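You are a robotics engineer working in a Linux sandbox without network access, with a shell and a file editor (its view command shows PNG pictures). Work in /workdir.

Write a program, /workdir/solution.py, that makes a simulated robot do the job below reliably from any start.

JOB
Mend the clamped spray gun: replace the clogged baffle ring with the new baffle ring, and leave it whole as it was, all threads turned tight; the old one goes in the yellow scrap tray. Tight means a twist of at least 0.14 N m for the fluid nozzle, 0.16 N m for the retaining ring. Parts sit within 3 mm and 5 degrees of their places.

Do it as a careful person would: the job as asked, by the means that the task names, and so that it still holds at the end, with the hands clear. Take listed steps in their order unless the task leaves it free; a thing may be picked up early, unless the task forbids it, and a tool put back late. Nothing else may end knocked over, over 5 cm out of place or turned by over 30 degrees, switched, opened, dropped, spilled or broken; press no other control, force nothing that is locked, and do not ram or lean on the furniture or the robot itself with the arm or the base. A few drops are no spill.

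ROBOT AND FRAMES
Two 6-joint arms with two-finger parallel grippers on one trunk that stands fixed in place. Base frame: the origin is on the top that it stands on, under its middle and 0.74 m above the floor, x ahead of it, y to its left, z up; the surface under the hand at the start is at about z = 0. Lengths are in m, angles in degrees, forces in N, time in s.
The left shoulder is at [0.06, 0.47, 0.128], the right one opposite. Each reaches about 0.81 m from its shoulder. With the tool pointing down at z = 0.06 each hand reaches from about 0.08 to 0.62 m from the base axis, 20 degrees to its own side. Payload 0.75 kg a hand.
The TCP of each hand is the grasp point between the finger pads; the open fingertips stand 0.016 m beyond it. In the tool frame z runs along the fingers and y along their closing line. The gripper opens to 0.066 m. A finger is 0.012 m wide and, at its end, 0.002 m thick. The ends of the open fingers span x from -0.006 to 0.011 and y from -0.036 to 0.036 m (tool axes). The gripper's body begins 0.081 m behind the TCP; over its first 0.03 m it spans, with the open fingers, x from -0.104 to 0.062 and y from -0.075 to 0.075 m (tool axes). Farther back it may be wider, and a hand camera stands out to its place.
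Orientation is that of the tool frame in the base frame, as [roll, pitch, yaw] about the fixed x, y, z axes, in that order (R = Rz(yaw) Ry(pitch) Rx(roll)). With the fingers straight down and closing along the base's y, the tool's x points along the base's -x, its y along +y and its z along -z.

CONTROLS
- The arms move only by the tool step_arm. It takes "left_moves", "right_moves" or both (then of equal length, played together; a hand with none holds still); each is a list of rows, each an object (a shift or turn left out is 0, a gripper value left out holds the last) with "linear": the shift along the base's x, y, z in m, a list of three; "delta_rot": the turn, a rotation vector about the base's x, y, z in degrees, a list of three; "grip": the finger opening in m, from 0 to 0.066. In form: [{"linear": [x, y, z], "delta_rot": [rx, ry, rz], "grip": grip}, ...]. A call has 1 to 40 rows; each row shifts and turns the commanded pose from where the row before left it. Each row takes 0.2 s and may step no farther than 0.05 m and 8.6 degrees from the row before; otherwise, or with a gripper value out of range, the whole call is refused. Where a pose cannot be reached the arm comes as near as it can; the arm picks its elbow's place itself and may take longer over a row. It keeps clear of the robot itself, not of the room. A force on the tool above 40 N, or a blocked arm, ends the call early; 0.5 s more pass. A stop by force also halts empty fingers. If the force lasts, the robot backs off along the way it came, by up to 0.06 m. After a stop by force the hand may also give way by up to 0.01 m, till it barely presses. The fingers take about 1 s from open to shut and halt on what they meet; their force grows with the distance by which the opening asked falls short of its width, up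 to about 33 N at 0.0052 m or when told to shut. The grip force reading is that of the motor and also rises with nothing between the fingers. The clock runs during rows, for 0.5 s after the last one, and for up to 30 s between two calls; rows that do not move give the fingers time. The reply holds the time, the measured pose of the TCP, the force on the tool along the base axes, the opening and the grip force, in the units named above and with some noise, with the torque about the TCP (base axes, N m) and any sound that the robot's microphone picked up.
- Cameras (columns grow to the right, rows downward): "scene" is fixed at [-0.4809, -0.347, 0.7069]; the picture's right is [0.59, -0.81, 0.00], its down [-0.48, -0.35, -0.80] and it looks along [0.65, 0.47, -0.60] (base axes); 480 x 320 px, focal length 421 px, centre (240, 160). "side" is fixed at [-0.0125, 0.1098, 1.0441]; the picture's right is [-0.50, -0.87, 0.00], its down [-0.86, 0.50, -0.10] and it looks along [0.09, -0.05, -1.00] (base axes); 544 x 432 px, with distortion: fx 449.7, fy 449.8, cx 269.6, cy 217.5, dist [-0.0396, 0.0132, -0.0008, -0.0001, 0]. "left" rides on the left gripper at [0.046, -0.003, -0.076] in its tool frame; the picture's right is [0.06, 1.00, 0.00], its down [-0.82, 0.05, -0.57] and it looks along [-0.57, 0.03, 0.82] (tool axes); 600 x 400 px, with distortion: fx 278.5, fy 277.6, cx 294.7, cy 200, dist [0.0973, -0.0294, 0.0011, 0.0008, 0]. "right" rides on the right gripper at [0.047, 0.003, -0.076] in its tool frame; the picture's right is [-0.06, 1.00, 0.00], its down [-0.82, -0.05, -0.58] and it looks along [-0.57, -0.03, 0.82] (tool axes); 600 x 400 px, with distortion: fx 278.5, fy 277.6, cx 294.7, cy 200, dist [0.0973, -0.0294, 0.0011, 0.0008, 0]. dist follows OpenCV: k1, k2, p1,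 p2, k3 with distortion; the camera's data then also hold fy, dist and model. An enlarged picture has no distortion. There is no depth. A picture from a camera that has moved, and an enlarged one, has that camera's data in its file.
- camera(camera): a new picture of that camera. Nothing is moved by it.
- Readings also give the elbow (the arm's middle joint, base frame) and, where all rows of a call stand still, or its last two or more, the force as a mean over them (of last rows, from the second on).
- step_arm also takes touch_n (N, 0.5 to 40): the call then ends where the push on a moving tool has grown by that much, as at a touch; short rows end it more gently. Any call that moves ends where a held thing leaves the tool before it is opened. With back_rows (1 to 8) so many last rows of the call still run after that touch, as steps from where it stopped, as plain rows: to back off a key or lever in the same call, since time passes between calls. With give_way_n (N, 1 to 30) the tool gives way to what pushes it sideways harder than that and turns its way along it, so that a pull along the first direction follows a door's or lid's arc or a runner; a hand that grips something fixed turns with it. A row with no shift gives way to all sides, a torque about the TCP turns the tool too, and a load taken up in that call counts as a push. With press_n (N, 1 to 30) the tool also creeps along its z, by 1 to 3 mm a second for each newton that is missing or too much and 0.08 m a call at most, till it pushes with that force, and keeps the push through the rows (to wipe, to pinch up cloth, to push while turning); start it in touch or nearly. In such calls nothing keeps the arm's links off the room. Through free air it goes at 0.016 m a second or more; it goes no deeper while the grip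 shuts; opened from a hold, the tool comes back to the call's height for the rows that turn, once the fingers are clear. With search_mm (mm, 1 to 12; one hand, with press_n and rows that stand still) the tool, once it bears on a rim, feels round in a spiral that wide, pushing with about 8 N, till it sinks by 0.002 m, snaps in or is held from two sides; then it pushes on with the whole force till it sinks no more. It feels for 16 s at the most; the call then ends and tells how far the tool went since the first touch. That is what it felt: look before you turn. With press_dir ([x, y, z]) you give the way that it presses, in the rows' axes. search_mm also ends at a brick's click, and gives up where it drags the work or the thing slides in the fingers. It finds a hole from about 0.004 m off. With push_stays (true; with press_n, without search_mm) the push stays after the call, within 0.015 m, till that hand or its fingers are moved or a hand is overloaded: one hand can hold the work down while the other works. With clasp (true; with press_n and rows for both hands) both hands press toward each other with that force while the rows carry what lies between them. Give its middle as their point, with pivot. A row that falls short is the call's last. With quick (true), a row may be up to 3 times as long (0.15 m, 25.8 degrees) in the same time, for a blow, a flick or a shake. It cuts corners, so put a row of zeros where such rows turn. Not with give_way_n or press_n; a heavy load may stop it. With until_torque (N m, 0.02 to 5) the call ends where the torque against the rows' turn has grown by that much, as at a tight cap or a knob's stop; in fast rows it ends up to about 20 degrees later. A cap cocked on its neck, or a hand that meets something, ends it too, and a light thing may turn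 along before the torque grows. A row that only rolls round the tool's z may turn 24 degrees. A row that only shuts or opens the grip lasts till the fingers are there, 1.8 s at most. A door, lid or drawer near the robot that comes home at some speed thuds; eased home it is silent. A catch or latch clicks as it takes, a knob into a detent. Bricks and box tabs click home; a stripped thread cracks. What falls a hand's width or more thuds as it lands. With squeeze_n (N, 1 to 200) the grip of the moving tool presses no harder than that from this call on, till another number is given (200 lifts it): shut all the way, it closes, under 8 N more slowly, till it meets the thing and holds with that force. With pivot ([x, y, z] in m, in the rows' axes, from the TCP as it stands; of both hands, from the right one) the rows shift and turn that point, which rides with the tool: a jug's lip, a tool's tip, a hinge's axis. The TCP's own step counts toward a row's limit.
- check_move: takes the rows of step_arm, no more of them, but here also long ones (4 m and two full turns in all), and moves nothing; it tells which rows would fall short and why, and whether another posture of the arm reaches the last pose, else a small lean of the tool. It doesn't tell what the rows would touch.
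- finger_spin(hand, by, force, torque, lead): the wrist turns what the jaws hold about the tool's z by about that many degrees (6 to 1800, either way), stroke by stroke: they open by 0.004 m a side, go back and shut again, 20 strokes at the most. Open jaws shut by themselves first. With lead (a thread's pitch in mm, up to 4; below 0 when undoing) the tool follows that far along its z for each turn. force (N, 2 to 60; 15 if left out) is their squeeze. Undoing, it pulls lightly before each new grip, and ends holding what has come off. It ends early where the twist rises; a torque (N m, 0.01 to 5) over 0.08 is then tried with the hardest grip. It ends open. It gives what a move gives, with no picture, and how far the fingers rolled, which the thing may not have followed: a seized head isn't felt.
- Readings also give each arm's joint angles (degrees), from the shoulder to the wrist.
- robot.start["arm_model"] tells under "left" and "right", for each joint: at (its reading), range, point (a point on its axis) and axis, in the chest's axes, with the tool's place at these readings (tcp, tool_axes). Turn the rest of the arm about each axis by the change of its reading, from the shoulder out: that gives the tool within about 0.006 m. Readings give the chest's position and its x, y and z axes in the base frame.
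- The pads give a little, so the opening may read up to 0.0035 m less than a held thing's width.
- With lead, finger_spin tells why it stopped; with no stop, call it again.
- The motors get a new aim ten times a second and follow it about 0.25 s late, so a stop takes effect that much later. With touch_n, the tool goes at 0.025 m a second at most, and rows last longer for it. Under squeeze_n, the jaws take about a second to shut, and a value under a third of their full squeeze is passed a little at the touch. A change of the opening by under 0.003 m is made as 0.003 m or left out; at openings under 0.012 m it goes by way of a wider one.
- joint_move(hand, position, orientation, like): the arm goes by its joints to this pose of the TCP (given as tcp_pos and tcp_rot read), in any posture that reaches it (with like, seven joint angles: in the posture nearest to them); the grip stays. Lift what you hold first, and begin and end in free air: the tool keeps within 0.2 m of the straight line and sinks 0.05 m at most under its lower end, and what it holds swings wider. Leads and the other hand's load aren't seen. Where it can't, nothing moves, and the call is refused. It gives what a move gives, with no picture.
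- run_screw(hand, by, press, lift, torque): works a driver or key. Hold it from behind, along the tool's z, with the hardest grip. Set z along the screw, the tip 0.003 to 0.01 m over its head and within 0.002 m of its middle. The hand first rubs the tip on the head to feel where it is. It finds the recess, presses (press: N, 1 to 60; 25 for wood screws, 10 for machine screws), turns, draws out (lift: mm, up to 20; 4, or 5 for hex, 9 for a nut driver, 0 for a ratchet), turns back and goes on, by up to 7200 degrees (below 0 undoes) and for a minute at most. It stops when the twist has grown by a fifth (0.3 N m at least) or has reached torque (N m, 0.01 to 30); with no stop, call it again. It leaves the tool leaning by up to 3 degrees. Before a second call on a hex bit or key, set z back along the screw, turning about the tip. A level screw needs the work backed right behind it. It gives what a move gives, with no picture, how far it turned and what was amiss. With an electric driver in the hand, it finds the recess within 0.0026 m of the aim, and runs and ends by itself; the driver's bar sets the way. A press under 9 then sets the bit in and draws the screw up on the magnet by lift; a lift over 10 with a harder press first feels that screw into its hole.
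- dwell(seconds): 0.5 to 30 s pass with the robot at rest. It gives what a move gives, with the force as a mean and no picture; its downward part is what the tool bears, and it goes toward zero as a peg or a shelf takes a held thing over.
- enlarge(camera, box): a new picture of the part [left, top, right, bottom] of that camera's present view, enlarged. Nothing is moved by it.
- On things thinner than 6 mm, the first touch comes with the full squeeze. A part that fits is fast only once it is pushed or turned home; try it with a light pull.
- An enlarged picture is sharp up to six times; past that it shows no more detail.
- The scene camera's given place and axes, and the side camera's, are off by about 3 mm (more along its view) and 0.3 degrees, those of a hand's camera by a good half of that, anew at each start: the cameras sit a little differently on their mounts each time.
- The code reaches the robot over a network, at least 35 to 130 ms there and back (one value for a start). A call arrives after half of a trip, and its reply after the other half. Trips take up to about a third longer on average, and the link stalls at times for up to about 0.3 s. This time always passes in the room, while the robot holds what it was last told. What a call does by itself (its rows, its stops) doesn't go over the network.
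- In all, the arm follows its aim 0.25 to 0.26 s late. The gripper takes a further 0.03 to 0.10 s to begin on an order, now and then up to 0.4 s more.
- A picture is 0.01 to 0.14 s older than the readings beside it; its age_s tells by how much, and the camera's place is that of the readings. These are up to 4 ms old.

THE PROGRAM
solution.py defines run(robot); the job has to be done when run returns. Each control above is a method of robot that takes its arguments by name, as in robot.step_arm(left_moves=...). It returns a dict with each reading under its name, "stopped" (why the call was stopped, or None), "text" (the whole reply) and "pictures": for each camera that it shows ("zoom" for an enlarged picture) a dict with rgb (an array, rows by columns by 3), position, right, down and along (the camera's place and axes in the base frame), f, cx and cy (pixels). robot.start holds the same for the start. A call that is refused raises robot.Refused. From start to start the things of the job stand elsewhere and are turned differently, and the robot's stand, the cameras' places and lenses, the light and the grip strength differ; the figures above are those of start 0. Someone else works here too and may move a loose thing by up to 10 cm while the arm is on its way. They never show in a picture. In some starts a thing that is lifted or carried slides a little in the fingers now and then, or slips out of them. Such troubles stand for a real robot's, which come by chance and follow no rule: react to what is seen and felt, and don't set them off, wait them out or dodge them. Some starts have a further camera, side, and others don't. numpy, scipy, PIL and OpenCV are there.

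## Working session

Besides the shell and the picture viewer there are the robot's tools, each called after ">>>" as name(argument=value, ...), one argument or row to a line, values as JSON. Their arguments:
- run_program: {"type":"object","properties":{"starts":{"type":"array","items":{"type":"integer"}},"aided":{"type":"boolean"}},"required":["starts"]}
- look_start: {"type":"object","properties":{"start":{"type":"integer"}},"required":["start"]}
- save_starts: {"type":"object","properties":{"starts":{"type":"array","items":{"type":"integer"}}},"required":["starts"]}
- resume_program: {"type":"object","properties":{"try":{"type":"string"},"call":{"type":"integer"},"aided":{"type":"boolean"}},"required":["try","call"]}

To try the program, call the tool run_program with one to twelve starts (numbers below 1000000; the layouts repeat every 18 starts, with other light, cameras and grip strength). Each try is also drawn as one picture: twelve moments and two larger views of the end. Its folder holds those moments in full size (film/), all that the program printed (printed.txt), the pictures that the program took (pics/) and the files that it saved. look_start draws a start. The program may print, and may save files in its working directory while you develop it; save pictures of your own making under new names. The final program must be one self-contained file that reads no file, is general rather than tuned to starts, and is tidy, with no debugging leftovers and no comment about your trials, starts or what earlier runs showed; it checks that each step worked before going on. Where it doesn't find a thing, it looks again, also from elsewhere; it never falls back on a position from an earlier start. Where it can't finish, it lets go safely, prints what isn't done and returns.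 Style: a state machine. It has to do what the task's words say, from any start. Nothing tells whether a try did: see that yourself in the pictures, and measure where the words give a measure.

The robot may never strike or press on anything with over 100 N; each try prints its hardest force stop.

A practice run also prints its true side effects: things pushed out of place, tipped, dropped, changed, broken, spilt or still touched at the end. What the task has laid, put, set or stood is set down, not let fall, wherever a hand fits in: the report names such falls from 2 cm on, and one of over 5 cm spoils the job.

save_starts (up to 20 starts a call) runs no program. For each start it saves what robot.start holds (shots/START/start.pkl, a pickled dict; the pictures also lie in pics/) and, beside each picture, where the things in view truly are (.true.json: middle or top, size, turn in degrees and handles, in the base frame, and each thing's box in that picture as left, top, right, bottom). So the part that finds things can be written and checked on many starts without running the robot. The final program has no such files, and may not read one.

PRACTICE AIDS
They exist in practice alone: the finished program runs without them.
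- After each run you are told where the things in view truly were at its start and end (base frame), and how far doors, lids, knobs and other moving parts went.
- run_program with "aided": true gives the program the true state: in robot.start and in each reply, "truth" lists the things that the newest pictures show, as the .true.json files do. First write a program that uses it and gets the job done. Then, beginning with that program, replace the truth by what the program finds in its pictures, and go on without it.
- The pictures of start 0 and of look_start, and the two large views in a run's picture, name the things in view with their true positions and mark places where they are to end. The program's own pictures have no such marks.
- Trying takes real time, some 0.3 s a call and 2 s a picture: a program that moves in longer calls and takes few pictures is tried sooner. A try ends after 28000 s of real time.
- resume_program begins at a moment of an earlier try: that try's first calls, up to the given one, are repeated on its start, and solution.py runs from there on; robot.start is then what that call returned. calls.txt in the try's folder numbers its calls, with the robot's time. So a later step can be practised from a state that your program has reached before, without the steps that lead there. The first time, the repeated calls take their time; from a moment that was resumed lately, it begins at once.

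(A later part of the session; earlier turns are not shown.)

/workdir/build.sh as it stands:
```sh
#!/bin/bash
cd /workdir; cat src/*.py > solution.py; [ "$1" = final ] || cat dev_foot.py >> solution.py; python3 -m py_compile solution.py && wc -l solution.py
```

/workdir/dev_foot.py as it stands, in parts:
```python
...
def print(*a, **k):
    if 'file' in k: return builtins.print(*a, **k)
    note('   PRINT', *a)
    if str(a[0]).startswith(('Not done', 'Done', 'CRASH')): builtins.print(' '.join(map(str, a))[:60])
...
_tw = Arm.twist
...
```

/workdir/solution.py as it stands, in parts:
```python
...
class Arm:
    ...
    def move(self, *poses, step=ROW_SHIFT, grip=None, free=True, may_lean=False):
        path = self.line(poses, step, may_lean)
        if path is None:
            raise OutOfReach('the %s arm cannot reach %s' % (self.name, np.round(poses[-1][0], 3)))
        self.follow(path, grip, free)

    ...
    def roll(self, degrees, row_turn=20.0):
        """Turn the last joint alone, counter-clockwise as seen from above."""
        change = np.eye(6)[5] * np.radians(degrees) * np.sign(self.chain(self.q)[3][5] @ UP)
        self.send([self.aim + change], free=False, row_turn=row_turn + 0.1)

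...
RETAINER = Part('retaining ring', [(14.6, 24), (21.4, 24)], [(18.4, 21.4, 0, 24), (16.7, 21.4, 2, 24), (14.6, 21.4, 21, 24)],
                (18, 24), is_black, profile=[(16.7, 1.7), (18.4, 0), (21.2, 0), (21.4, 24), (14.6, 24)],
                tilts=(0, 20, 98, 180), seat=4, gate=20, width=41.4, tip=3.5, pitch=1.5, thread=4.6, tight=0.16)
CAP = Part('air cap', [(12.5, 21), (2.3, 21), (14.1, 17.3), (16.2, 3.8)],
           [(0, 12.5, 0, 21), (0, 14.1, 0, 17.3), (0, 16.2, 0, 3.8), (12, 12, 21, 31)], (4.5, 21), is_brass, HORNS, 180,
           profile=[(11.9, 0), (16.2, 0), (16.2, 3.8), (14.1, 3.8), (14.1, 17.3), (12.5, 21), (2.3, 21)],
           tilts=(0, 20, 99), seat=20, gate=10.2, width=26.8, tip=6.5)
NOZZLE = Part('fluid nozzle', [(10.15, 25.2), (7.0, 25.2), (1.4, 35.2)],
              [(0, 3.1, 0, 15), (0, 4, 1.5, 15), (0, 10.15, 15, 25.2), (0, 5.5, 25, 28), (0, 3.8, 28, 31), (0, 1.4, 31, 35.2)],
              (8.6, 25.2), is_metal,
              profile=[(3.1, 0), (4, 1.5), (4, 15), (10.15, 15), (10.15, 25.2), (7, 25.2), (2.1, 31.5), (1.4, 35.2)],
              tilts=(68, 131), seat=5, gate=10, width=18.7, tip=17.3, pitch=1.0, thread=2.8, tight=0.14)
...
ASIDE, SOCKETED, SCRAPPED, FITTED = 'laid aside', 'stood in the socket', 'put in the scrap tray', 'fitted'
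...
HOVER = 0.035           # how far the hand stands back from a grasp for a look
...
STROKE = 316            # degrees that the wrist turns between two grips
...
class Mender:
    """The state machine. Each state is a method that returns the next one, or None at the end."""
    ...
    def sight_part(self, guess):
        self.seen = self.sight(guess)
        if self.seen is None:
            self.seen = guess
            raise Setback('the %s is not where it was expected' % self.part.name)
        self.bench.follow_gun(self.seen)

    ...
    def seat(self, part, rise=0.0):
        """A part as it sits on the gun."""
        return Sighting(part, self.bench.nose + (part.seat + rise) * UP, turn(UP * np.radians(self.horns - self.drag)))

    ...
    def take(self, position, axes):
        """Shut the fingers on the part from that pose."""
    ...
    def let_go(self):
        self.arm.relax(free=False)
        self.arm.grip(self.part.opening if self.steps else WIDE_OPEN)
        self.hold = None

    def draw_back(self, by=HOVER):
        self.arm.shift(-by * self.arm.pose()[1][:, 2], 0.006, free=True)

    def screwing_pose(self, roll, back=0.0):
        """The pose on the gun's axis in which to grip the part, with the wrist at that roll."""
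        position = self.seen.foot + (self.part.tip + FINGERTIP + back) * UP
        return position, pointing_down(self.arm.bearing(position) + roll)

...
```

>>> run_program(
  starts=[1001,1002,1003,1004,1005,1006,1007,1008,1009,1010],
)

```text
start 1001: the program ran to its end; ended at 891 s after 667 calls; force stops 0; side effects: none; picture: runs/036_start1001/film.png
truly, at the start (base frame, m): new baffle ring middle [0.064, 0.293, 0.012], turned -7.0 degrees; air cap middle [0.129, -0.01, 0.155], turned -90.0 degrees; retaining ring middle [0.129, -0.01, 0.136], turned -90.0 degrees; scrap top [0.058, -0.261, 0.004], turned -65.0 degrees; spray gun leaflet middle [0.338, 0.007, 0.133], turned -81.0 degrees; clamped spray gun middle [0.129, -0.04, 0.068], turned -90.0 degrees; gun parts board middle [0.081, 0.202, 0.014], turned -56.0 degrees; yellow scrap tray middle [0.058, -0.261, 0.015], turned -65.0 degrees
truly, at the end (base frame, m): new baffle ring middle [0.129, -0.01, 0.135], turned 135.0 degrees; air cap middle [0.129, -0.01, 0.156], turned -87.0 degrees; fluid nozzle middle [0.129, -0.01, 0.142], turned -90.0 degrees; retaining ring middle [0.129, -0.01, 0.136], turned -91.0 degrees; clogged baffle ring middle [0.061, -0.252, 0.009], turned -73.0 degrees; scrap top [0.058, -0.261, 0.004], turned -65.0 degrees; gun parts board middle [0.081, 0.202, 0.014], turned -56.0 degrees; spray gun leaflet middle [0.338, 0.007, 0.133], turned -81.0 degrees; yellow scrap tray middle [0.058, -0.261, 0.015], turned -65.0 degrees; clamped spray gun middle [0.129, -0.04, 0.068], turned -90.0 degrees
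Setback: the retaining ring does not go down
Done.

start 1002: the program ran to its end; ended at 902 s after 689 calls; force stops 0; side effects: none; picture: runs/036_start1002/film.png
truly, at the start (base frame, m): new baffle ring middle [0.084, 0.194, 0.017], turned -80.0 degrees; air cap middle [0.179, 0.04, 0.155], turned -90.0 degrees; retaining ring middle [0.179, 0.04, 0.136], turned -90.0 degrees; scrap top [0.106, -0.204, 0.004], turned -82.0 degrees; spray gun leaflet middle [0.396, 0.062, 0.133], turned -98.0 degrees; clamped spray gun middle [0.179, 0.01, 0.068], turned -90.0 degrees; gun parts board middle [0.104, 0.245, 0.014], turned -119.0 degrees; yellow scrap tray middle [0.106, -0.204, 0.015], turned -82.0 degrees
truly, at the end (base frame, m): new baffle ring middle [0.179, 0.04, 0.135], turned -135.0 degrees; air cap middle [0.179, 0.04, 0.156], turned -91.0 degrees; fluid nozzle middle [0.179, 0.04, 0.142], turned 139.0 degrees; retaining ring middle [0.179, 0.04, 0.136], turned -81.0 degrees; clogged baffle ring middle [0.105, -0.201, 0.009], turned -89.0 degrees; scrap top [0.106, -0.204, 0.004], turned -82.0 degrees; gun parts board middle [0.104, 0.244, 0.014], turned -119.0 degrees; spray gun leaflet middle [0.396, 0.062, 0.133], turned -98.0 degrees; clamped spray gun middle [0.179, 0.01, 0.068], turned -90.0 degrees; yellow scrap tray middle [0.106, -0.204, 0.015], turned -82.0 degrees
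Setback: the air cap does not go down
Done.

start 1003: the program ran to its end; ended at 879 s after 640 calls; force stops 0; side effects: none; picture: runs/036_start1003/film.png
truly, at the start (base frame, m): new baffle ring middle [0.017, 0.227, 0.014], turned -109.0 degrees; air cap middle [0.129, 0.04, 0.155], turned -90.0 degrees; retaining ring middle [0.129, 0.04, 0.136], turned -90.0 degrees; scrap top [0.03, -0.196, 0.004], turned -110.0 degrees; spray gun leaflet middle [0.346, 0.035, 0.133], turned -94.0 degrees; gun parts board middle [0.107, 0.211, 0.014], turned -96.0 degrees; lacquer bottle middle [0.129, -0.71, 0.02], turned -180.0 degrees; clamped spray gun middle [0.129, 0.01, 0.068], turned -90.0 degrees
truly, at the end (base frame, m): new baffle ring middle [0.129, 0.04, 0.135], turned -45.0 degrees; air cap middle [0.129, 0.04, 0.155], turned -90.0 degrees; fluid nozzle middle [0.129, 0.04, 0.142], turned -103.0 degrees; retaining ring middle [0.129, 0.04, 0.136], turned -76.0 degrees; clogged baffle ring middle [0.027, -0.197, 0.009], turned -75.0 degrees; scrap top [0.03, -0.196, 0.004], turned -110.0 degrees; gun parts board middle [0.107, 0.212, 0.014], turned -96.0 degrees; spray gun leaflet middle [0.346, 0.035, 0.133], turned -94.0 degrees; clamped spray gun middle [0.129, 0.01, 0.068], turned -90.0 degrees; yellow scrap tray middle [0.03, -0.196, 0.015], turned -110.0 degrees
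Done.

start 1004: the program ran to its end; ended at 1110 s after 880 calls; force stops 0; side effects: none; picture: runs/036_start1004/film.png
truly, at the start (base frame, m): new baffle ring middle [0.159, 0.184, 0.017], turned 112.0 degrees; air cap middle [0.179, 0.04, 0.155], turned -90.0 degrees; retaining ring middle [0.179, 0.04, 0.136], turned -90.0 degrees; scrap top [0.14, -0.238, 0.004], turned -58.0 degrees; spray gun leaflet middle [0.353, 0.052, 0.133], turned -91.0 degrees; clamped spray gun middle [0.179, 0.01, 0.068], turned -90.0 degrees; gun parts board middle [0.129, 0.24, 0.014], turned -74.0 degrees; yellow scrap tray middle [0.14, -0.238, 0.015], turned -58.0 degrees
truly, at the end (base frame, m): new baffle ring middle [0.178, 0.04, 0.135], turned 135.0 degrees; air cap middle [0.179, 0.04, 0.156], turned -92.0 degrees; fluid nozzle middle [0.179, 0.04, 0.142], turned -138.0 degrees; retaining ring middle [0.179, 0.04, 0.136], turned -76.0 degrees; clogged baffle ring middle [0.146, -0.238, 0.009], turned -103.0 degrees; scrap top [0.14, -0.238, 0.004], turned -58.0 degrees; gun parts board middle [0.129, 0.24, 0.014], turned -74.0 degrees; spray gun leaflet middle [0.353, 0.052, 0.133], turned -91.0 degrees; yellow scrap tray middle [0.14, -0.238, 0.015], turned -58.0 degrees; clamped spray gun middle [0.179, 0.01, 0.068], turned -90.0 degrees
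Setback: the fluid nozzle does not go down
The air cap has turned.
The air cap does not sit right yet.
Done.

start 1005: the program ran to its end; ended at 858 s after 624 calls; force stops 0; side effects: none; picture: runs/036_start1005/film.png
truly, at the start (base frame, m): new baffle ring middle [0.08, 0.283, 0.014], turned -31.0 degrees; air cap middle [0.179, 0.04, 0.155], turned -90.0 degrees; retaining ring middle [0.179, 0.04, 0.136], turned -90.0 degrees; scrap top [0.118, -0.202, 0.004], turned -94.0 degrees; spray gun leaflet middle [0.394, 0.061, 0.133], turned -96.0 degrees; gun parts board middle [0.163, 0.24, 0.014], turned -102.0 degrees; clamped spray gun middle [0.179, 0.01, 0.068], turned -90.0 degrees; lacquer bottle middle [0.179, -0.71, 0.02], turned -180.0 degrees
truly, at the end (base frame, m): new baffle ring middle [0.179, 0.04, 0.135], turned 45.0 degrees; air cap middle [0.179, 0.04, 0.156], turned -88.0 degrees; fluid nozzle middle [0.179, 0.04, 0.142], turned -85.0 degrees; retaining ring middle [0.179, 0.04, 0.136], turned -92.0 degrees; clogged baffle ring middle [0.121, -0.199, 0.009], turned -88.0 degrees; scrap top [0.118, -0.202, 0.004], turned -94.0 degrees; gun parts board middle [0.163, 0.24, 0.014], turned -102.0 degrees; spray gun leaflet middle [0.394, 0.061, 0.133], turned -96.0 degrees; clamped spray gun middle [0.179, 0.01, 0.068], turned -90.0 degrees; yellow scrap tray middle [0.118, -0.202, 0.015], turned -94.0 degrees
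Done.

start 1006: the program ran to its end; ended at 871 s after 618 calls; force stops 0; side effects: none; picture: runs/036_start1006/film.png
truly, at the start (base frame, m): new baffle ring middle [0.123, 0.255, 0.017], turned -20.0 degrees; air cap middle [0.129, -0.01, 0.155], turned -90.0 degrees; retaining ring middle [0.129, -0.01, 0.136], turned -90.0 degrees; scrap top [0.035, -0.237, 0.004], turned -82.0 degrees; spray gun leaflet middle [0.306, -0.036, 0.133], turned -93.0 degrees; clamped spray gun middle [0.129, -0.04, 0.068], turned -90.0 degrees; gun parts board middle [0.077, 0.203, 0.014], turned -99.0 degrees; yellow scrap tray middle [0.035, -0.237, 0.015], turned -82.0 degrees
truly, at the end (base frame, m): new baffle ring middle [0.129, -0.009, 0.135], turned -46.0 degrees; air cap middle [0.129, -0.01, 0.156], turned -90.0 degrees; fluid nozzle middle [0.129, -0.01, 0.142], turned -90.0 degrees; retaining ring middle [0.129, -0.01, 0.136], turned -91.0 degrees; clogged baffle ring middle [0.035, -0.238, 0.009], turned -75.0 degrees; scrap top [0.035, -0.237, 0.004], turned -82.0 degrees; gun parts board middle [0.077, 0.202, 0.014], turned -100.0 degrees; spray gun leaflet middle [0.306, -0.036, 0.133], turned -93.0 degrees; yellow scrap tray middle [0.035, -0.237, 0.015], turned -82.0 degrees; clamped spray gun middle [0.129, -0.04, 0.068], turned -90.0 degrees
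Done.

start 1007: the program ran to its end; ended at 897 s after 641 calls; force stops 0; side effects: none; picture: runs/036_start1007/film.png
truly, at the start (base frame, m): new baffle ring middle [0.021, 0.295, 0.017], turned -113.0 degrees; air cap middle [0.129, 0.04, 0.155], turned -90.0 degrees; retaining ring middle [0.129, 0.04, 0.136], turned -90.0 degrees; scrap top [0.043, -0.196, 0.004], turned -99.0 degrees; spray gun leaflet middle [0.318, 0.016, 0.133], turned -90.0 degrees; gun parts board middle [0.094, 0.245, 0.014], turned -94.0 degrees; clamped spray gun middle [0.129, 0.01, 0.068], turned -90.0 degrees; lacquer bottle middle [0.129, -0.71, 0.02], turned -180.0 degrees
truly, at the end (base frame, m): new baffle ring middle [0.128, 0.041, 0.135], turned -135.0 degrees; air cap middle [0.129, 0.04, 0.155], turned -89.0 degrees; fluid nozzle middle [0.129, 0.04, 0.142], turned 104.0 degrees; retaining ring middle [0.129, 0.04, 0.136], turned -76.0 degrees; clogged baffle ring middle [0.043, -0.197, 0.009], turned -74.0 degrees; scrap top [0.043, -0.196, 0.004], turned -99.0 degrees; gun parts board middle [0.094, 0.245, 0.014], turned -94.0 degrees; spray gun leaflet middle [0.318, 0.016, 0.133], turned -90.0 degrees; clamped spray gun middle [0.129, 0.01, 0.068], turned -90.0 degrees; yellow scrap tray middle [0.043, -0.196, 0.015], turned -99.0 degrees
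Setback: the retaining ring does not go down
Done.

start 1008: the program ran to its end; ended at 858 s after 650 calls; force stops 0; side effects: none; picture: runs/036_start1008/film.png
truly, at the start (base frame, m): new baffle ring middle [0.111, 0.226, 0.017], turned -48.0 degrees; air cap middle [0.179, 0.04, 0.155], turned -90.0 degrees; retaining ring middle [0.179, 0.04, 0.136], turned -90.0 degrees; scrap top [0.135, -0.203, 0.004], turned -83.0 degrees; spray gun leaflet middle [0.397, 0.097, 0.133], turned -104.0 degrees; gun parts board middle [0.143, 0.277, 0.014], turned -84.0 degrees; clamped spray gun middle [0.179, 0.01, 0.068], turned -90.0 degrees; yellow scrap tray middle [0.135, -0.203, 0.015], turned -83.0 degrees
truly, at the end (base frame, m): new baffle ring middle [0.179, 0.041, 0.135], turned -45.0 degrees; air cap middle [0.179, 0.04, 0.155], turned -92.0 degrees; fluid nozzle middle [0.179, 0.04, 0.142], turned -104.0 degrees; retaining ring middle [0.179, 0.04, 0.136], turned -90.0 degrees; clogged baffle ring middle [0.132, -0.199, 0.009], turned -91.0 degrees; scrap top [0.135, -0.203, 0.004], turned -83.0 degrees; gun parts board middle [0.144, 0.275, 0.014], turned -84.0 degrees; spray gun leaflet middle [0.397, 0.097, 0.133], turned -104.0 degrees; yellow scrap tray middle [0.135, -0.203, 0.015], turned -83.0 degrees; clamped spray gun middle [0.179, 0.01, 0.068], turned -90.0 degrees
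Setback: the retaining ring does not go down
Done.

start 1009: the program ran to its end; ended at 1127 s after 837 calls; force stops 0; side effects: none; picture: runs/036_start1009/film.png
truly, at the start (base frame, m): new baffle ring middle [0.067, 0.294, 0.017], turned -15.0 degrees; air cap middle [0.129, 0.04, 0.155], turned -90.0 degrees; retaining ring middle [0.129, 0.04, 0.136], turned -90.0 degrees; scrap top [0.093, -0.238, 0.004], turned -96.0 degrees; spray gun leaflet middle [0.345, 0.099, 0.133], turned -88.0 degrees; yellow scrap tray middle [0.093, -0.238, 0.015], turned -96.0 degrees
truly, at the end (base frame, m): new baffle ring middle [0.129, 0.041, 0.135], turned 0.0 degrees; air cap middle [0.129, 0.04, 0.156], turned -93.0 degrees; fluid nozzle middle [0.129, 0.04, 0.142], turned -93.0 degrees; retaining ring middle [0.129, 0.04, 0.136], turned -148.0 degrees; clogged baffle ring middle [0.096, -0.238, 0.009], turned -91.0 degrees; scrap top [0.093, -0.238, 0.004], turned -96.0 degrees; spray gun leaflet middle [0.345, 0.099, 0.133], turned -88.0 degrees; gun parts board middle [0.014, 0.268, 0.014], turned -96.0 degrees; yellow scrap tray middle [0.093, -0.238, 0.015], turned -96.0 degrees; clamped spray gun middle [0.129, 0.01, 0.068], turned -90.0 degrees
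The air cap has turned.
The air cap does not sit right yet.
Done.

start 1010: the program ran to its end; ended at 860 s after 670 calls; force stops 0; side effects: none; picture: runs/036_start1010/film.png
truly, at the start (base frame, m): new baffle ring middle [0.108, 0.241, 0.017], turned -143.0 degrees; air cap middle [0.179, 0.04, 0.155], turned -90.0 degrees; retaining ring middle [0.179, 0.04, 0.136], turned -90.0 degrees; scrap top [0.107, -0.217, 0.004], turned -61.0 degrees; spray gun leaflet middle [0.36, 0.091, 0.133], turned -91.0 degrees; clamped spray gun middle [0.179, 0.01, 0.068], turned -90.0 degrees; gun parts board middle [0.142, 0.274, 0.014], turned -87.0 degrees; yellow scrap tray middle [0.107, -0.217, 0.015], turned -61.0 degrees
truly, at the end (base frame, m): new baffle ring middle [0.179, 0.04, 0.135], turned -135.0 degrees; air cap middle [0.179, 0.04, 0.155], turned -89.0 degrees; fluid nozzle middle [0.179, 0.04, 0.142], turned -102.0 degrees; retaining ring middle [0.179, 0.04, 0.136], turned -93.0 degrees; clogged baffle ring middle [0.109, -0.211, 0.009], turned -90.0 degrees; scrap top [0.107, -0.217, 0.004], turned -61.0 degrees; gun parts board middle [0.143, 0.273, 0.014], turned -87.0 degrees; spray gun leaflet middle [0.36, 0.091, 0.133], turned -91.0 degrees; clamped spray gun middle [0.179, 0.01, 0.068], turned -90.0 degrees; yellow scrap tray middle [0.107, -0.217, 0.015], turned -61.0 degrees
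Done.
```

View /workdir/runs/036_start1009/film.png

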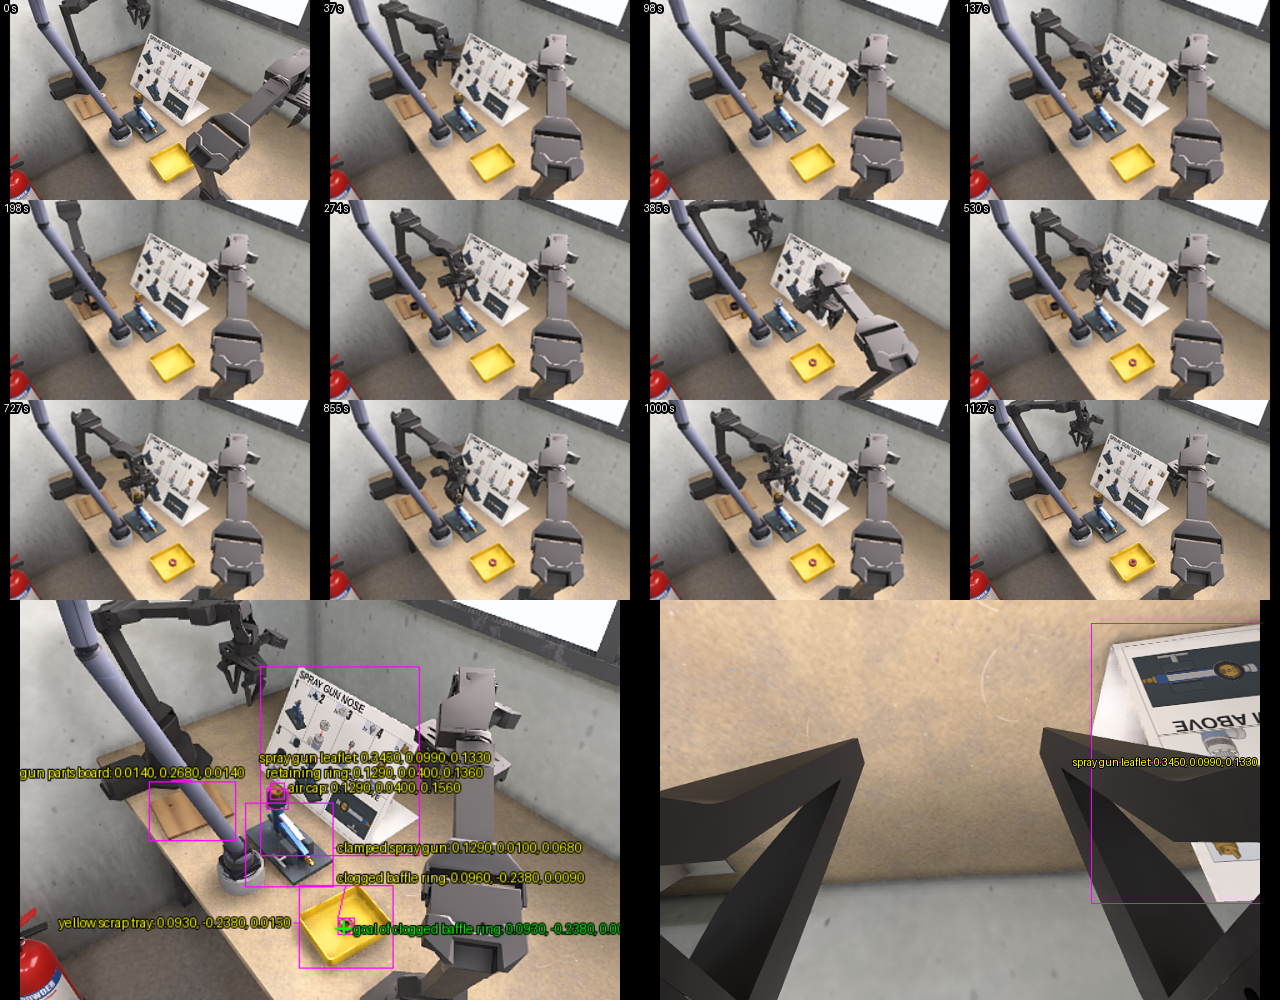

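```bash
cd /workdir && ls runs/036_start1009 runs/036_start1009/film | head -40 && tail -25 runs/036_start1009/calls.txt | cut -c1-260 && cat runs/036_start1009/printed.txt
```

```text
runs/036_start1009:
calls.txt
film
film.png
pics
printed.txt
solution.py

runs/036_start1009/film:
00_0s.png
01_37s.png
02_98s.png
03_137s.png
04_198s.png
05_274s.png
06_385s.png
07_530s.png
08_727s.png
09_855s.png
10_1000s.png
11_1127s.png
813 1088.9 s step_arm
814 1089.7 s step_arm
815 1090.5 s step_arm
816 1091.3 s step_arm
817 1092.1 s step_arm
818 1092.9 s step_arm
819 1093.7 s step_arm
820 1094.5 s step_arm
821 1095.3 s step_arm
822 1096.1 s step_arm
823 1097.1 s step_arm
824 1097.9 s step_arm
825 1098.8 s step_arm
826 1099.6 s step_arm
827 1100.4 s step_arm
828 1101.4 s step_arm
829 1103.4 s step_arm
830 1103.5 s enlarge
831 1107.7 s step_arm
832 1107.8 s enlarge
833 1113.2 s step_arm
834 1113.3 s enlarge
835 1118.7 s step_arm
836 1118.8 s enlarge
837 1127.1 s step_arm
The air cap has turned.
The air cap does not sit right yet.
Done.
```

```bash
cd /workdir && for s in 100 101 102 103 104 105 106 107 108 109; do echo "== $s"; awk '/^TIGHTEN/{print substr($0,1,70); f=1; next} /^[A-Z]/{f=0} f' runs/035_start$s/notes.txt | grep -oE '^TIGHTEN.*/fitted|^(-?[0-9]\.[0-9][0-9] )+' | tr '\n' ' ' | sed 's/TIGHTEN t [0-9]* call [0-9]* pic [0-9]* /\n/g' | awk '{n=NF; s=$1" "$2" n="n-2" ..."; for(i=(n>24?n-21:3);i<=n;i++) s=s" "$i; if(n>2) print s}'; done
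```

```text
== 100
fluid nozzle/fitted n=69 ... 0.01 0.05 0.04 0.05 0.03 0.04 -0.03 0.01 0.05 -0.01 0.01 0.04 0.00 0.04 0.03 0.05 0.00 0.07 0.09 0.20 0.26 0.27
retaining ring/fitted n=52 ... 0.02 0.05 0.05 0.01 0.01 0.03 0.03 0.03 0.06 0.05 0.05 0.05 0.06 0.06 0.04 0.08 0.08 0.02 0.07 0.20 0.32 0.42
== 101
fluid nozzle/fitted n=45 ... 0.02 0.05 0.10 0.02 0.06 0.03 0.03 0.07 0.03 0.04 0.02 0.02 -0.02 0.05 0.04 0.12 0.19 0.26 0.26 0.17 0.32 0.23
retaining ring/fitted n=67 ... 0.08 0.07 0.03 0.04 0.07 0.06 0.07 0.05 0.08 0.09 0.04 0.03 0.07 0.05 0.07 0.05 0.06 0.05 0.17 0.22 0.28 0.75
retaining ring/fitted n=45 ... -0.01 0.05 0.09 0.02 0.06 0.03 0.07 0.07 0.06 0.05 0.03 0.03 0.07 0.03 0.06 0.05 0.05 0.01 0.09 0.05 0.04 0.07
retaining ring/fitted n=16 ... 0.07 0.01 0.04 0.06 0.07 0.06 0.05 0.06 0.05 0.11 0.08 0.12 0.13 0.23 0.35 0.70
== 102
fluid nozzle/fitted n=65 ... 0.02 0.07 0.06 0.03 0.01 0.08 0.02 0.02 0.01 0.02 0.03 0.02 0.02 0.06 0.06 0.06 0.08 0.05 0.07 0.15 0.26 0.31
retaining ring/fitted n=60 ... 0.06 0.04 0.04 0.01 0.03 0.06 0.04 0.03 0.04 0.04 0.03 0.05 0.03 0.03 0.02 0.03 0.09 0.07 0.06 0.14 0.28 0.33
retaining ring/fitted n=57 ... 0.04 0.04 0.03 0.05 0.01 0.03 0.02 0.04 0.08 -0.01 0.02 0.07 0.06 0.03 0.06 0.03 0.01 0.07 0.21 0.29 0.31 0.58
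retaining ring/fitted n=50 ... 0.04 0.03 -0.00 0.07 0.05 0.02 0.10 0.07 0.02 0.07 0.04 0.07 0.04 0.06 0.01 0.08 0.05 0.03 0.09 0.14 0.29 0.74
== 103
fluid nozzle/fitted n=56 ... 0.03 0.03 0.02 0.06 0.02 0.04 0.01 0.01 0.01 0.05 0.06 0.05 -0.00 -0.00 0.03 0.03 0.05 0.04 0.08 0.14 0.31 0.25
retaining ring/fitted n=50 ... 0.07 0.05 0.05 0.01 0.08 0.02 0.07 0.07 0.05 0.06 0.04 0.05 0.07 0.01 0.06 0.06 0.02 0.09 0.11 0.18 0.35 0.52
== 104
fluid nozzle/fitted n=66 ... 0.03 0.06 0.03 0.03 -0.00 0.10 -0.00 0.01 0.03 0.05 0.06 0.02 0.02 0.05 0.03 0.06 0.05 0.05 0.09 0.26 0.20 0.35
retaining ring/fitted n=59 ... 0.02 0.02 0.06 0.05 0.01 0.03 0.04 0.02 0.04 0.02 0.05 0.10 0.04 0.07 0.03 0.06 0.08 0.08 0.11 0.19 0.30 0.49
== 105
fluid nozzle/fitted n=75 ... 0.03 0.06 0.04 0.03 0.04 -0.01 0.02 0.05 0.03 0.03 0.04 0.01 -0.02 0.06 0.04 0.04 0.06 0.18 0.28 0.22 0.24 0.29
retaining ring/fitted n=41 ... 0.03 0.08 0.05 0.08 0.09 0.06 0.03 0.06 0.07 0.07 0.07 0.04 0.08 0.08 0.08 0.06 0.02 0.15 0.25 0.34 0.20 0.67
== 106
fluid nozzle/fitted n=64 ... 0.05 0.02 0.05 0.02 0.02 0.05 0.03 0.00 0.03 0.04 0.00 0.06 0.02 0.04 0.01 0.06 0.07 0.13 0.27 0.19 0.28 0.27
retaining ring/fitted n=37 ... 0.04 0.08 0.03 0.06 0.05 0.07 0.03 0.05 0.04 0.05 0.04 0.06 0.05 0.05 0.08 0.05 0.03 0.01 0.11 0.23 0.33 0.58
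== 107
fluid nozzle/fitted n=80 ... 0.05 0.03 0.02 0.05 0.07 0.02 0.05 0.03 0.01 0.02 0.04 0.01 0.04 0.03 0.02 0.05 0.08 -0.00 0.03 0.13 0.24 0.32
retaining ring/fitted n=44 ... 0.04 0.02 0.05 0.06 0.02 0.05 0.04 0.08 -0.01 0.05 0.05 0.04 0.05 0.04 0.06 0.05 0.08 0.07 0.04 0.19 0.27 0.48
== 108
fluid nozzle/fitted n=68 ... 0.04 0.03 -0.00 0.03 0.04 0.04 0.04 0.01 0.05 0.05 0.01 0.06 0.07 0.03 0.06 0.14 0.21 0.26 0.25 0.15 0.31 0.18
retaining ring/fitted n=53 ... 0.07 0.03 0.05 0.02 0.05 0.06 0.08 0.08 0.02 0.09 0.07 0.04 0.04 0.02 0.06 0.09 0.06 0.03 0.10 0.18 0.36 0.63
== 109
fluid nozzle/fitted n=44 ... 0.00 -0.01 0.02 0.01 0.04 0.03 -0.01 -0.02 0.05 0.02 -0.02 0.02 0.01 0.06 0.02 0.02 0.05 0.06 0.09 0.15 0.29 0.26
retaining ring/fitted n=50 ... 0.03 0.03 0.05 0.02 0.07 0.02 0.06 0.04 0.04 0.03 0.06 0.05 0.02 0.02 0.04 0.07 0.04 0.02 0.04 0.18 0.30 0.46
retaining ring/fitted n=47 ... 0.06 0.05 0.04 0.05 0.04 0.04 0.03 0.03 0.06 0.02 0.04 0.03 0.06 0.05 0.05 0.04 0.04 0.05 0.01 0.19 0.28 0.47
```

```bash
cd /workdir && cat > dev_break.py <<'E'

# ======== development: breakaway twist
def _breakaway(self, part, label):
    arm = self.arm
    arm.move(self.screwing_pose(-STROKE / 2 + 40, HOVER))
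    self.take(*self.screwing_pose(-STROKE / 2 + 40))
    out = []
    for k in range(30):
        arm.roll(2.5, 2.5)
        out.append(-_tw(arm))
    builtins.print(label, part.name[:5], ' '.join('%d' % round(100 * t) for t in out))
    self.let_go()
    self.draw_back()
    self.sight_part(self.seen)
_un, _ti = Mender.unscrew, Mender.tighten
_did = set()
def unscrew(self):
    if ('u', self.part.name) not in _did:
        _did.add(('u', self.part.name)); _breakaway(self, self.part, 'found')
        self.arm.move(self.screwing_pose(-STROKE / 2, HOVER))
    return _un(self)
def tighten(self):
    part, steps = self.part, list(self.steps)
    nxt = _ti(self)
    if ('t', part.name) not in _did and len(self.steps) < len(steps):
        _did.add(('t', part.name)); self.steps = steps; self.seen = self.seat(part); self.sight_part(self.seen)
        _breakaway(self, part, 'mine ')
        if part is RETAINER: return self.finish
        return self.tighten
    return nxt
Mender.unscrew, Mender.tighten = unscrew, tighten
E
./build.sh && cat dev_break.py >> solution.py && python3 -m py_compile solution.py
```

```text
2020 solution.py
```

>>> run_program(
  starts=[111,112,113,114],
  aided=true,
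)

```text
start 111: the program ran to its end; ended at 1061 s after 885 calls; force stops 0; side effects: none; picture: runs/037_start111/film.png
truly, at the start (base frame, m): new baffle ring middle [0.15, 0.189, 0.017], turned 150.0 degrees; air cap middle [0.129, 0.04, 0.155], turned -90.0 degrees; retaining ring middle [0.129, 0.04, 0.136], turned -90.0 degrees; scrap top [0.158, -0.226, 0.004], turned -82.0 degrees; spray gun leaflet middle [0.333, 0.081, 0.133], turned -94.0 degrees; clamped spray gun middle [0.129, 0.01, 0.068], turned -90.0 degrees; gun parts board middle [0.083, 0.248, 0.014], turned -76.0 degrees; yellow scrap tray middle [0.158, -0.226, 0.015], turned -82.0 degrees; lacquer bottle middle [0.129, -0.71, 0.02], turned -180.0 degrees
truly, at the end (base frame, m): new baffle ring middle [0.13, 0.041, 0.135], turned -44.0 degrees; air cap middle [0.129, 0.04, 0.155], turned -89.0 degrees; fluid nozzle middle [0.129, 0.04, 0.142], turned -76.0 degrees; retaining ring middle [0.129, 0.04, 0.137], turned 70.0 degrees; clogged baffle ring middle [0.154, -0.222, 0.009], turned -106.0 degrees; scrap top [0.158, -0.226, 0.004], turned -82.0 degrees; gun parts board middle [0.084, 0.248, 0.014], turned -77.0 degrees; spray gun leaflet middle [0.333, 0.081, 0.133], turned -94.0 degrees; yellow scrap tray middle [0.158, -0.226, 0.015], turned -82.0 degrees; clamped spray gun middle [0.129, 0.01, 0.068], turned -90.0 degrees
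found retai 30 31 34 31 29 26 23 22 17 16 12 8 2 4 3 0 4 6 1 7 2 7 7 1 3 2 6 6 9 6
found fluid 11 5 7 3 7 5 5 5 2 6 0 2 -2 2 1 3 -2 1 1 5 5 1 5 4 5 5 5 8 3 6
mine  fluid 26 22 21 14 18 6 7 4 8 6 4 7 1 2 1 0 2 2 -1 6 3 0 9 1 1 2 6 6 10 8
mine  retai 32 33 32 27 25 20 21 18 13 10 3 5 6 3 7 2 1 4 8 4 0 1 4 2 3 8 7 4 5 6
Done.

start 112: the program ran to its end; ended at 1075 s after 860 calls; force stops 0; side effects: none; picture: runs/037_start112/film.png
truly, at the start (base frame, m): new baffle ring middle [0.226, 0.227, 0.017], turned -27.0 degrees; air cap middle [0.179, 0.04, 0.155], turned -90.0 degrees; retaining ring middle [0.179, 0.04, 0.136], turned -90.0 degrees; scrap top [0.159, -0.217, 0.004], turned -70.0 degrees; spray gun leaflet middle [0.394, 0.08, 0.133], turned -87.0 degrees; clamped spray gun middle [0.179, 0.01, 0.068], turned -90.0 degrees; gun parts board middle [0.141, 0.236, 0.014], turned -81.0 degrees; yellow scrap tray middle [0.159, -0.217, 0.015], turned -70.0 degrees
truly, at the end (base frame, m): new baffle ring middle [0.179, 0.041, 0.135], turned 46.0 degrees; air cap middle [0.179, 0.04, 0.155], turned -92.0 degrees; fluid nozzle middle [0.179, 0.04, 0.142], turned -150.0 degrees; retaining ring middle [0.179, 0.04, 0.137], turned -11.0 degrees; clogged baffle ring middle [0.162, -0.215, 0.009], turned -105.0 degrees; scrap top [0.159, -0.217, 0.004], turned -70.0 degrees; gun parts board middle [0.141, 0.236, 0.014], turned -81.0 degrees; spray gun leaflet middle [0.394, 0.08, 0.133], turned -87.0 degrees; yellow scrap tray middle [0.159, -0.217, 0.015], turned -70.0 degrees; clamped spray gun middle [0.179, 0.01, 0.068], turned -90.0 degrees
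found retai 30 36 37 27 29 29 21 16 11 14 10 7 9 9 7 8 2 9 3 9 4 8 1 4 4 4 5 8 6 1
found fluid 8 6 6 5 3 4 4 7 3 7 3 5 1 1 6 3 7 6 4 0 3 4 6 3 6 3 1 4 5 1
mine  fluid 16 23 27 29 25 18 17 14 11 13 7 8 5 4 2 3 5 4 2 3 3 4 3 0 3 0 5 8 2 4
mine  retai 19 32 35 33 27 28 24 23 18 15 9 8 7 4 7 7 6 0 6 5 8 4 5 4 2 -1 4 8 7 5
Done.

start 113: the program ran to its end; ended at 1036 s after 818 calls; force stops 0; side effects: none; picture: runs/037_start113/film.png
truly, at the start (base frame, m): new baffle ring middle [0.09, 0.278, 0.017], turned -66.0 degrees; air cap middle [0.179, 0.04, 0.155], turned -90.0 degrees; retaining ring middle [0.179, 0.04, 0.136], turned -90.0 degrees; scrap top [0.101, -0.213, 0.004], turned -82.0 degrees; spray gun leaflet middle [0.396, -0.013, 0.133], turned -95.0 degrees; gun parts board middle [0.159, 0.23, 0.014], turned -100.0 degrees; clamped spray gun middle [0.179, 0.01, 0.068], turned -90.0 degrees
truly, at the end (base frame, m): new baffle ring middle [0.179, 0.04, 0.135], turned -90.0 degrees; air cap middle [0.179, 0.04, 0.155], turned -85.0 degrees; fluid nozzle middle [0.179, 0.04, 0.142], turned -5.0 degrees; retaining ring middle [0.179, 0.04, 0.137], turned 70.0 degrees; clogged baffle ring middle [0.1, -0.208, 0.009], turned -90.0 degrees; scrap top [0.101, -0.213, 0.004], turned -82.0 degrees; gun parts board middle [0.159, 0.23, 0.014], turned -100.0 degrees; clamped spray gun middle [0.179, 0.01, 0.068], turned -90.0 degrees; yellow scrap tray middle [0.101, -0.213, 0.015], turned -82.0 degrees; spray gun leaflet middle [0.396, -0.013, 0.133], turned -95.0 degrees
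found retai 35 35 33 28 29 23 20 12 12 10 9 4 6 3 3 1 5 4 3 4 7 7 8 8 -1 5 7 4 3 5
found fluid 10 9 7 10 7 5 8 8 6 5 7 4 2 7 2 -3 8 4 2 2 3 3 1 4 6 4 4 2 3 3
mine  fluid 27 25 20 17 14 10 6 6 4 -1 6 5 4 5 3 5 4 6 3 7 5 2 3 5 5 4 5 4 3 6
mine  retai 29 33 33 26 25 23 18 15 11 9 6 7 11 4 4 7 3 6 4 1 5 6 3 5 7 7 3 8 6 6
Done.

start 114: the program ran to its end; ended at 1245 s after 904 calls; force stops 0; side effects: none; picture: runs/037_start114/film.png
truly, at the start (base frame, m): new baffle ring middle [0.066, 0.175, 0.017], turned -82.0 degrees; air cap middle [0.179, 0.04, 0.155], turned -90.0 degrees; retaining ring middle [0.179, 0.04, 0.136], turned -90.0 degrees; scrap top [0.144, -0.185, 0.004], turned -85.0 degrees; spray gun leaflet middle [0.365, 0.009, 0.133], turned -89.0 degrees; clamped spray gun middle [0.179, 0.01, 0.068], turned -90.0 degrees; yellow scrap tray middle [0.144, -0.185, 0.015], turned -85.0 degrees; gun parts board middle [0.096, 0.266, 0.014], turned -63.0 degrees
truly, at the end (base frame, m): new baffle ring middle [0.18, 0.04, 0.135], turned -44.0 degrees; air cap middle [0.179, 0.04, 0.155], turned -87.0 degrees; fluid nozzle middle [0.179, 0.04, 0.142], turned -31.0 degrees; retaining ring middle [0.179, 0.04, 0.137], turned 80.0 degrees; clogged baffle ring middle [0.143, -0.176, 0.009], turned -85.0 degrees; scrap top [0.144, -0.185, 0.004], turned -85.0 degrees; gun parts board middle [0.096, 0.265, 0.014], turned -63.0 degrees; yellow scrap tray middle [0.144, -0.185, 0.015], turned -85.0 degrees; clamped spray gun middle [0.179, 0.01, 0.068], turned -90.0 degrees; spray gun leaflet middle [0.365, 0.009, 0.133], turned -89.0 degrees
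found retai 32 35 33 28 29 23 21 13 14 13 8 4 6 4 3 5 6 5 4 5 4 9 7 7 7 6 6 6 5 6
found fluid 10 13 5 6 4 4 7 2 2 7 2 7 5 6 5 3 3 3 2 1 1 2 -1 3 6 3 1 2 -1 5
mine  fluid 26 28 23 24 18 21 23 21 25 10 15 14 14 11 13 7 10 2 5 5 0 3 1 3 5 6 8 6 4 2
mine  retai 32 34 34 33 29 25 21 17 16 10 9 7 7 4 0 6 4 1 4 5 4 2 3 5 6 1 3 4 2 1
Done.
```

```bash
cd /workdir && cp final_a.py solution.py && for r in 035_start101 035_start102 035_start109 035_start100 035_start104 037_start111 037_start113; do echo "== $r"; grep -nE '^(TIGHTEN|UNSCREW|INSPECT)|fit .*fluid nozzle' runs/$r/notes.txt | sed -E 's/^([0-9]+):.*fit .*TRUE \[[^]]*\] z ([0-9]+) tilt ([^ ]+) yaw ([^ ]+)/z\2 y\4/; s/^[0-9]+:([A-Z]+) t [0-9]+ call [0-9]+ pic [0-9]+ ([a-z]*).*/<\1 \2>/' | uniq | tr '\n' ' ' | cut -c1-700; echo; done
```

```text
== 035_start101
<UNSCREW retaining> z125 y-90.0 <UNSCREW fluid> z126 y-135.0 z127 y179.0 z128 y132.0 z146 y85.0 z63 y-156.0 z40 y-155.0 z13 y-155.0 z38 y-154.0 z171 y-80.0 z149 y-80.0 z128 y-79.0 <TIGHTEN fluid> z127 y-34.0 z126 y12.0 z125 y58.0 z125 y-108.0 <TIGHTEN retaining> <INSPECT > <UNSCREW retaining> z125 y-108.0 <TIGHTEN retaining> <INSPECT > 

== 035_start102
<UNSCREW retaining> z125 y-90.0 <UNSCREW fluid> z126 y-135.0 z127 y-179.0 z128 y136.0 z145 y91.0 z62 y-149.0 z38 y-149.0 z13 y-149.0 z37 y-148.0 z176 y-147.0 z153 y-147.0 z128 y-148.0 <TIGHTEN fluid> z127 y-106.0 z126 y-62.0 z125 y-17.0 z125 y-177.0 <TIGHTEN retaining> <INSPECT > <UNSCREW retaining> z125 y-177.0 <TIGHTEN retaining> <INSPECT > <UNSCREW retaining> z125 y-177.0 <TIGHTEN retaining> <INSPECT > 

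== 035_start109
<UNSCREW retaining> z125 y-90.0 <UNSCREW fluid> z126 y-135.0 z127 y179.0 z128 y134.0 z144 y89.0 z62 y-17.0 z37 y-17.0 z13 y-17.0 z38 y-18.0 z177 y-63.0 z155 y-63.0 z128 y-63.0 <TIGHTEN fluid> z127 y-20.0 z126 y24.0 z125 y68.0 z125 y-92.0 <TIGHTEN retaining> <INSPECT > <UNSCREW retaining> z125 y-92.0 <TIGHTEN retaining> <INSPECT > 

== 035_start100
<UNSCREW retaining> z125 y-90.0 <UNSCREW fluid> z125 y-90.0 <UNSCREW fluid> z126 y-135.0 z127 y-179.0 z128 y136.0 z143 y91.0 z58 y48.0 z37 y48.0 z13 y48.0 z36 y48.0 z175 y63.0 z153 y63.0 z128 y67.0 <TIGHTEN fluid> z127 y113.0 z126 y158.0 z125 y-156.0 z125 y37.0 <TIGHTEN retaining> <INSPECT > 

== 035_start104
<UNSCREW retaining> z125 y-90.0 <UNSCREW fluid> z126 y-134.0 z127 y-179.0 z128 y136.0 z146 y91.0 z63 y-90.0 z38 y-90.0 z13 y-89.0 z36 y-89.0 z177 y-119.0 z150 y-119.0 z128 y-120.0 <TIGHTEN fluid> z127 y-74.0 z126 y-30.0 z125 y15.0 z125 y-147.0 <TIGHTEN retaining> <INSPECT > 

== 037_start111
<UNSCREW retaining> z125 y-90.0 z125 y-16.0 <UNSCREW fluid> z126 y-61.0 z127 y-106.0 z128 y-151.0 z146 y163.0 z61 y12.0 z37 y12.0 z13 y12.0 z39 y12.0 z171 y-48.0 z149 y-48.0 z128 y-48.0 <TIGHTEN fluid> z127 y-3.0 z126 y41.0 z125 y87.0 z125 y-76.0 z125 y-3.0 <TIGHTEN fluid> z125 y-76.0 <TIGHTEN retaining> 

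== 037_start113
<UNSCREW retaining> z125 y-90.0 z125 y-15.0 <UNSCREW fluid> z126 y-63.0 z127 y-107.0 z128 y-153.0 z147 y161.0 z62 y40.0 z38 y40.0 z13 y40.0 z37 y40.0 z176 y10.0 z152 y10.0 z128 y10.0 <TIGHTEN fluid> z127 y54.0 z126 y97.0 z125 y141.0 z125 y-3.0 z125 y71.0 <TIGHTEN fluid> z125 y-5.0 <TIGHTEN retaining> 
```

```bash
cd /workdir && cat > dev_break2.py <<'E'

# ======== development: breakaway twist of the nozzle after the whole job
def _breakaway(self, part, label):
    arm = self.arm
    arm.move(self.screwing_pose(-STROKE / 2 + 40, HOVER))
    self.take(*self.screwing_pose(-STROKE / 2 + 40))
    out = []
    for k in range(20):
        arm.roll(1.5, 2.5)
        out.append(-_tw(arm))
    builtins.print(label, part.name[:5], ' '.join('%d' % round(100 * t) for t in out))
    self.let_go()
    self.draw_back()
    self.sight_part(self.seen)
_un, _fin = Mender.unscrew, Mender.finish
_did = set()
def unscrew(self):
    if self.part is NOZZLE and 'end' in _did:
        _breakaway(self, self.part, 'after'); return None
    if self.part is NOZZLE and 'found' not in _did:
        _did.add('found'); _breakaway(self, self.part, 'found')
        self.arm.move(self.screwing_pose(-STROKE / 2, HOVER))
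    return _un(self)
def finish(self):
    _did.add('end'); self.robot.dwell(seconds=30)
    self.steps = [(RETAINER, ASIDE), (CAP, ASIDE), (NOZZLE, SOCKETED)]
    return self.begin_step
Mender.unscrew, Mender.finish = unscrew, finish
E
./build.sh && cat dev_break2.py >> solution.py && python3 -m py_compile solution.py
```

```text
2020 solution.py
```

>>> run_program(
  starts=[115,116,117],
  aided=true,
)

```text
start 115: the program ran to its end; ended at 1434 s after 1077 calls; force stops 0; side effects: none; picture: runs/038_start115/film.png
truly, at the start (base frame, m): new baffle ring middle [0.065, 0.324, 0.017], turned 67.0 degrees; air cap middle [0.179, 0.04, 0.155], turned -90.0 degrees; retaining ring middle [0.179, 0.04, 0.136], turned -90.0 degrees; scrap top [0.115, -0.244, 0.004], turned -75.0 degrees; spray gun leaflet middle [0.364, -0.014, 0.133], turned -87.0 degrees; gun parts board middle [0.102, 0.257, 0.014], turned -92.0 degrees; clamped spray gun middle [0.179, 0.01, 0.068], turned -90.0 degrees; lacquer bottle middle [0.179, -0.71, 0.02], turned -180.0 degrees; yellow scrap tray middle [0.115, -0.244, 0.015], turned -75.0 degrees; red touch-up bottle middle [0.079, -0.7, 0.02], turned -180.0 degrees
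truly, at the end (base frame, m): new baffle ring middle [0.179, 0.041, 0.135], turned 136.0 degrees; air cap middle [0.105, 0.154, 0.016], turned -120.0 degrees; fluid nozzle middle [0.179, 0.04, 0.143], turned -21.0 degrees; retaining ring middle [0.082, 0.229, 0.024], turned 10.0 degrees; clogged baffle ring middle [0.116, -0.244, 0.009], turned -90.0 degrees; scrap top [0.115, -0.244, 0.004], turned -75.0 degrees; clamped spray gun middle [0.179, 0.01, 0.068], turned -90.0 degrees; spray gun leaflet middle [0.364, -0.014, 0.133], turned -87.0 degrees; gun parts board middle [0.101, 0.258, 0.014], turned -92.0 degrees; yellow scrap tray middle [0.115, -0.244, 0.015], turned -75.0 degrees
found fluid 13 12 11 8 10 9 6 4 5 3 3 4 5 3 8 5 4 0 3 2
after fluid 22 31 28 29 25 20 19 16 17 8 11 13 12 10 6 8 9 5 4 2

start 116: the program ran to its end; ended at 1039 s after 789 calls; force stops 0; side effects: none; picture: runs/038_start116/film.png
truly, at the start (base frame, m): new baffle ring middle [0.005, 0.24, 0.005], turned 123.0 degrees; air cap middle [0.129, 0.04, 0.155], turned -90.0 degrees; retaining ring middle [0.129, 0.04, 0.136], turned -90.0 degrees; scrap top [0.021, -0.223, 0.004], turned -79.0 degrees; spray gun leaflet middle [0.334, -0.008, 0.133], turned -98.0 degrees; gun parts board middle [0.107, 0.247, 0.014], turned -89.0 degrees; clamped spray gun middle [0.129, 0.01, 0.068], turned -90.0 degrees; lacquer bottle middle [0.129, -0.71, 0.02], turned -180.0 degrees
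truly, at the end (base frame, m): new baffle ring middle [0.128, 0.04, 0.135], turned 46.0 degrees; air cap middle [0.137, 0.261, 0.028], turned -100.0 degrees; fluid nozzle middle [0.129, 0.04, 0.142], turned -49.0 degrees; retaining ring middle [0.087, 0.213, 0.024], turned -5.0 degrees; clogged baffle ring middle [0.018, -0.224, 0.009], turned -88.0 degrees; scrap top [0.021, -0.223, 0.004], turned -79.0 degrees; clamped spray gun middle [0.129, 0.01, 0.068], turned -90.0 degrees; spray gun leaflet middle [0.334, -0.008, 0.133], turned -98.0 degrees; gun parts board middle [0.106, 0.248, 0.014], turned -89.0 degrees; yellow scrap tray middle [0.021, -0.223, 0.015], turned -79.0 degrees
found fluid 5 10 10 12 8 3 5 8 7 4 6 6 3 4 4 3 0 7 3 8
after fluid 16 17 18 23 22 23 24 28 26 21 15 19 19 12 13 12 13 11 8 10

start 117: the program ran to its end; ended at 1064 s after 813 calls; force stops 0; side effects: none; picture: runs/038_start117/film.png
truly, at the start (base frame, m): new baffle ring middle [0.054, 0.267, 0.017], turned 144.0 degrees; air cap middle [0.129, -0.01, 0.155], turned -90.0 degrees; retaining ring middle [0.129, -0.01, 0.136], turned -90.0 degrees; scrap top [0.018, -0.258, 0.004], turned -122.0 degrees; spray gun leaflet middle [0.334, -0.066, 0.133], turned -88.0 degrees; clamped spray gun middle [0.129, -0.04, 0.068], turned -90.0 degrees; gun parts board middle [0.126, 0.241, 0.014], turned -88.0 degrees; yellow scrap tray middle [0.018, -0.258, 0.015], turned -122.0 degrees
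truly, at the end (base frame, m): new baffle ring middle [0.129, -0.01, 0.135], turned -134.0 degrees; air cap middle [0.132, 0.265, 0.028], turned -100.0 degrees; fluid nozzle middle [0.129, -0.01, 0.142], turned -47.0 degrees; retaining ring middle [0.107, 0.207, 0.024], turned -8.0 degrees; clogged baffle ring middle [0.018, -0.262, 0.009], turned -74.0 degrees; scrap top [0.018, -0.258, 0.004], turned -122.0 degrees; clamped spray gun middle [0.129, -0.04, 0.068], turned -90.0 degrees; spray gun leaflet middle [0.334, -0.066, 0.133], turned -88.0 degrees; gun parts board middle [0.126, 0.242, 0.014], turned -88.0 degrees; yellow scrap tray middle [0.018, -0.258, 0.015], turned -122.0 degrees
found fluid 12 10 9 11 9 8 3 7 6 2 8 4 4 5 2 4 6 2 4 7
after fluid 27 22 25 23 22 18 20 18 14 18 18 22 25 19 21 20 17 12 8 14
```

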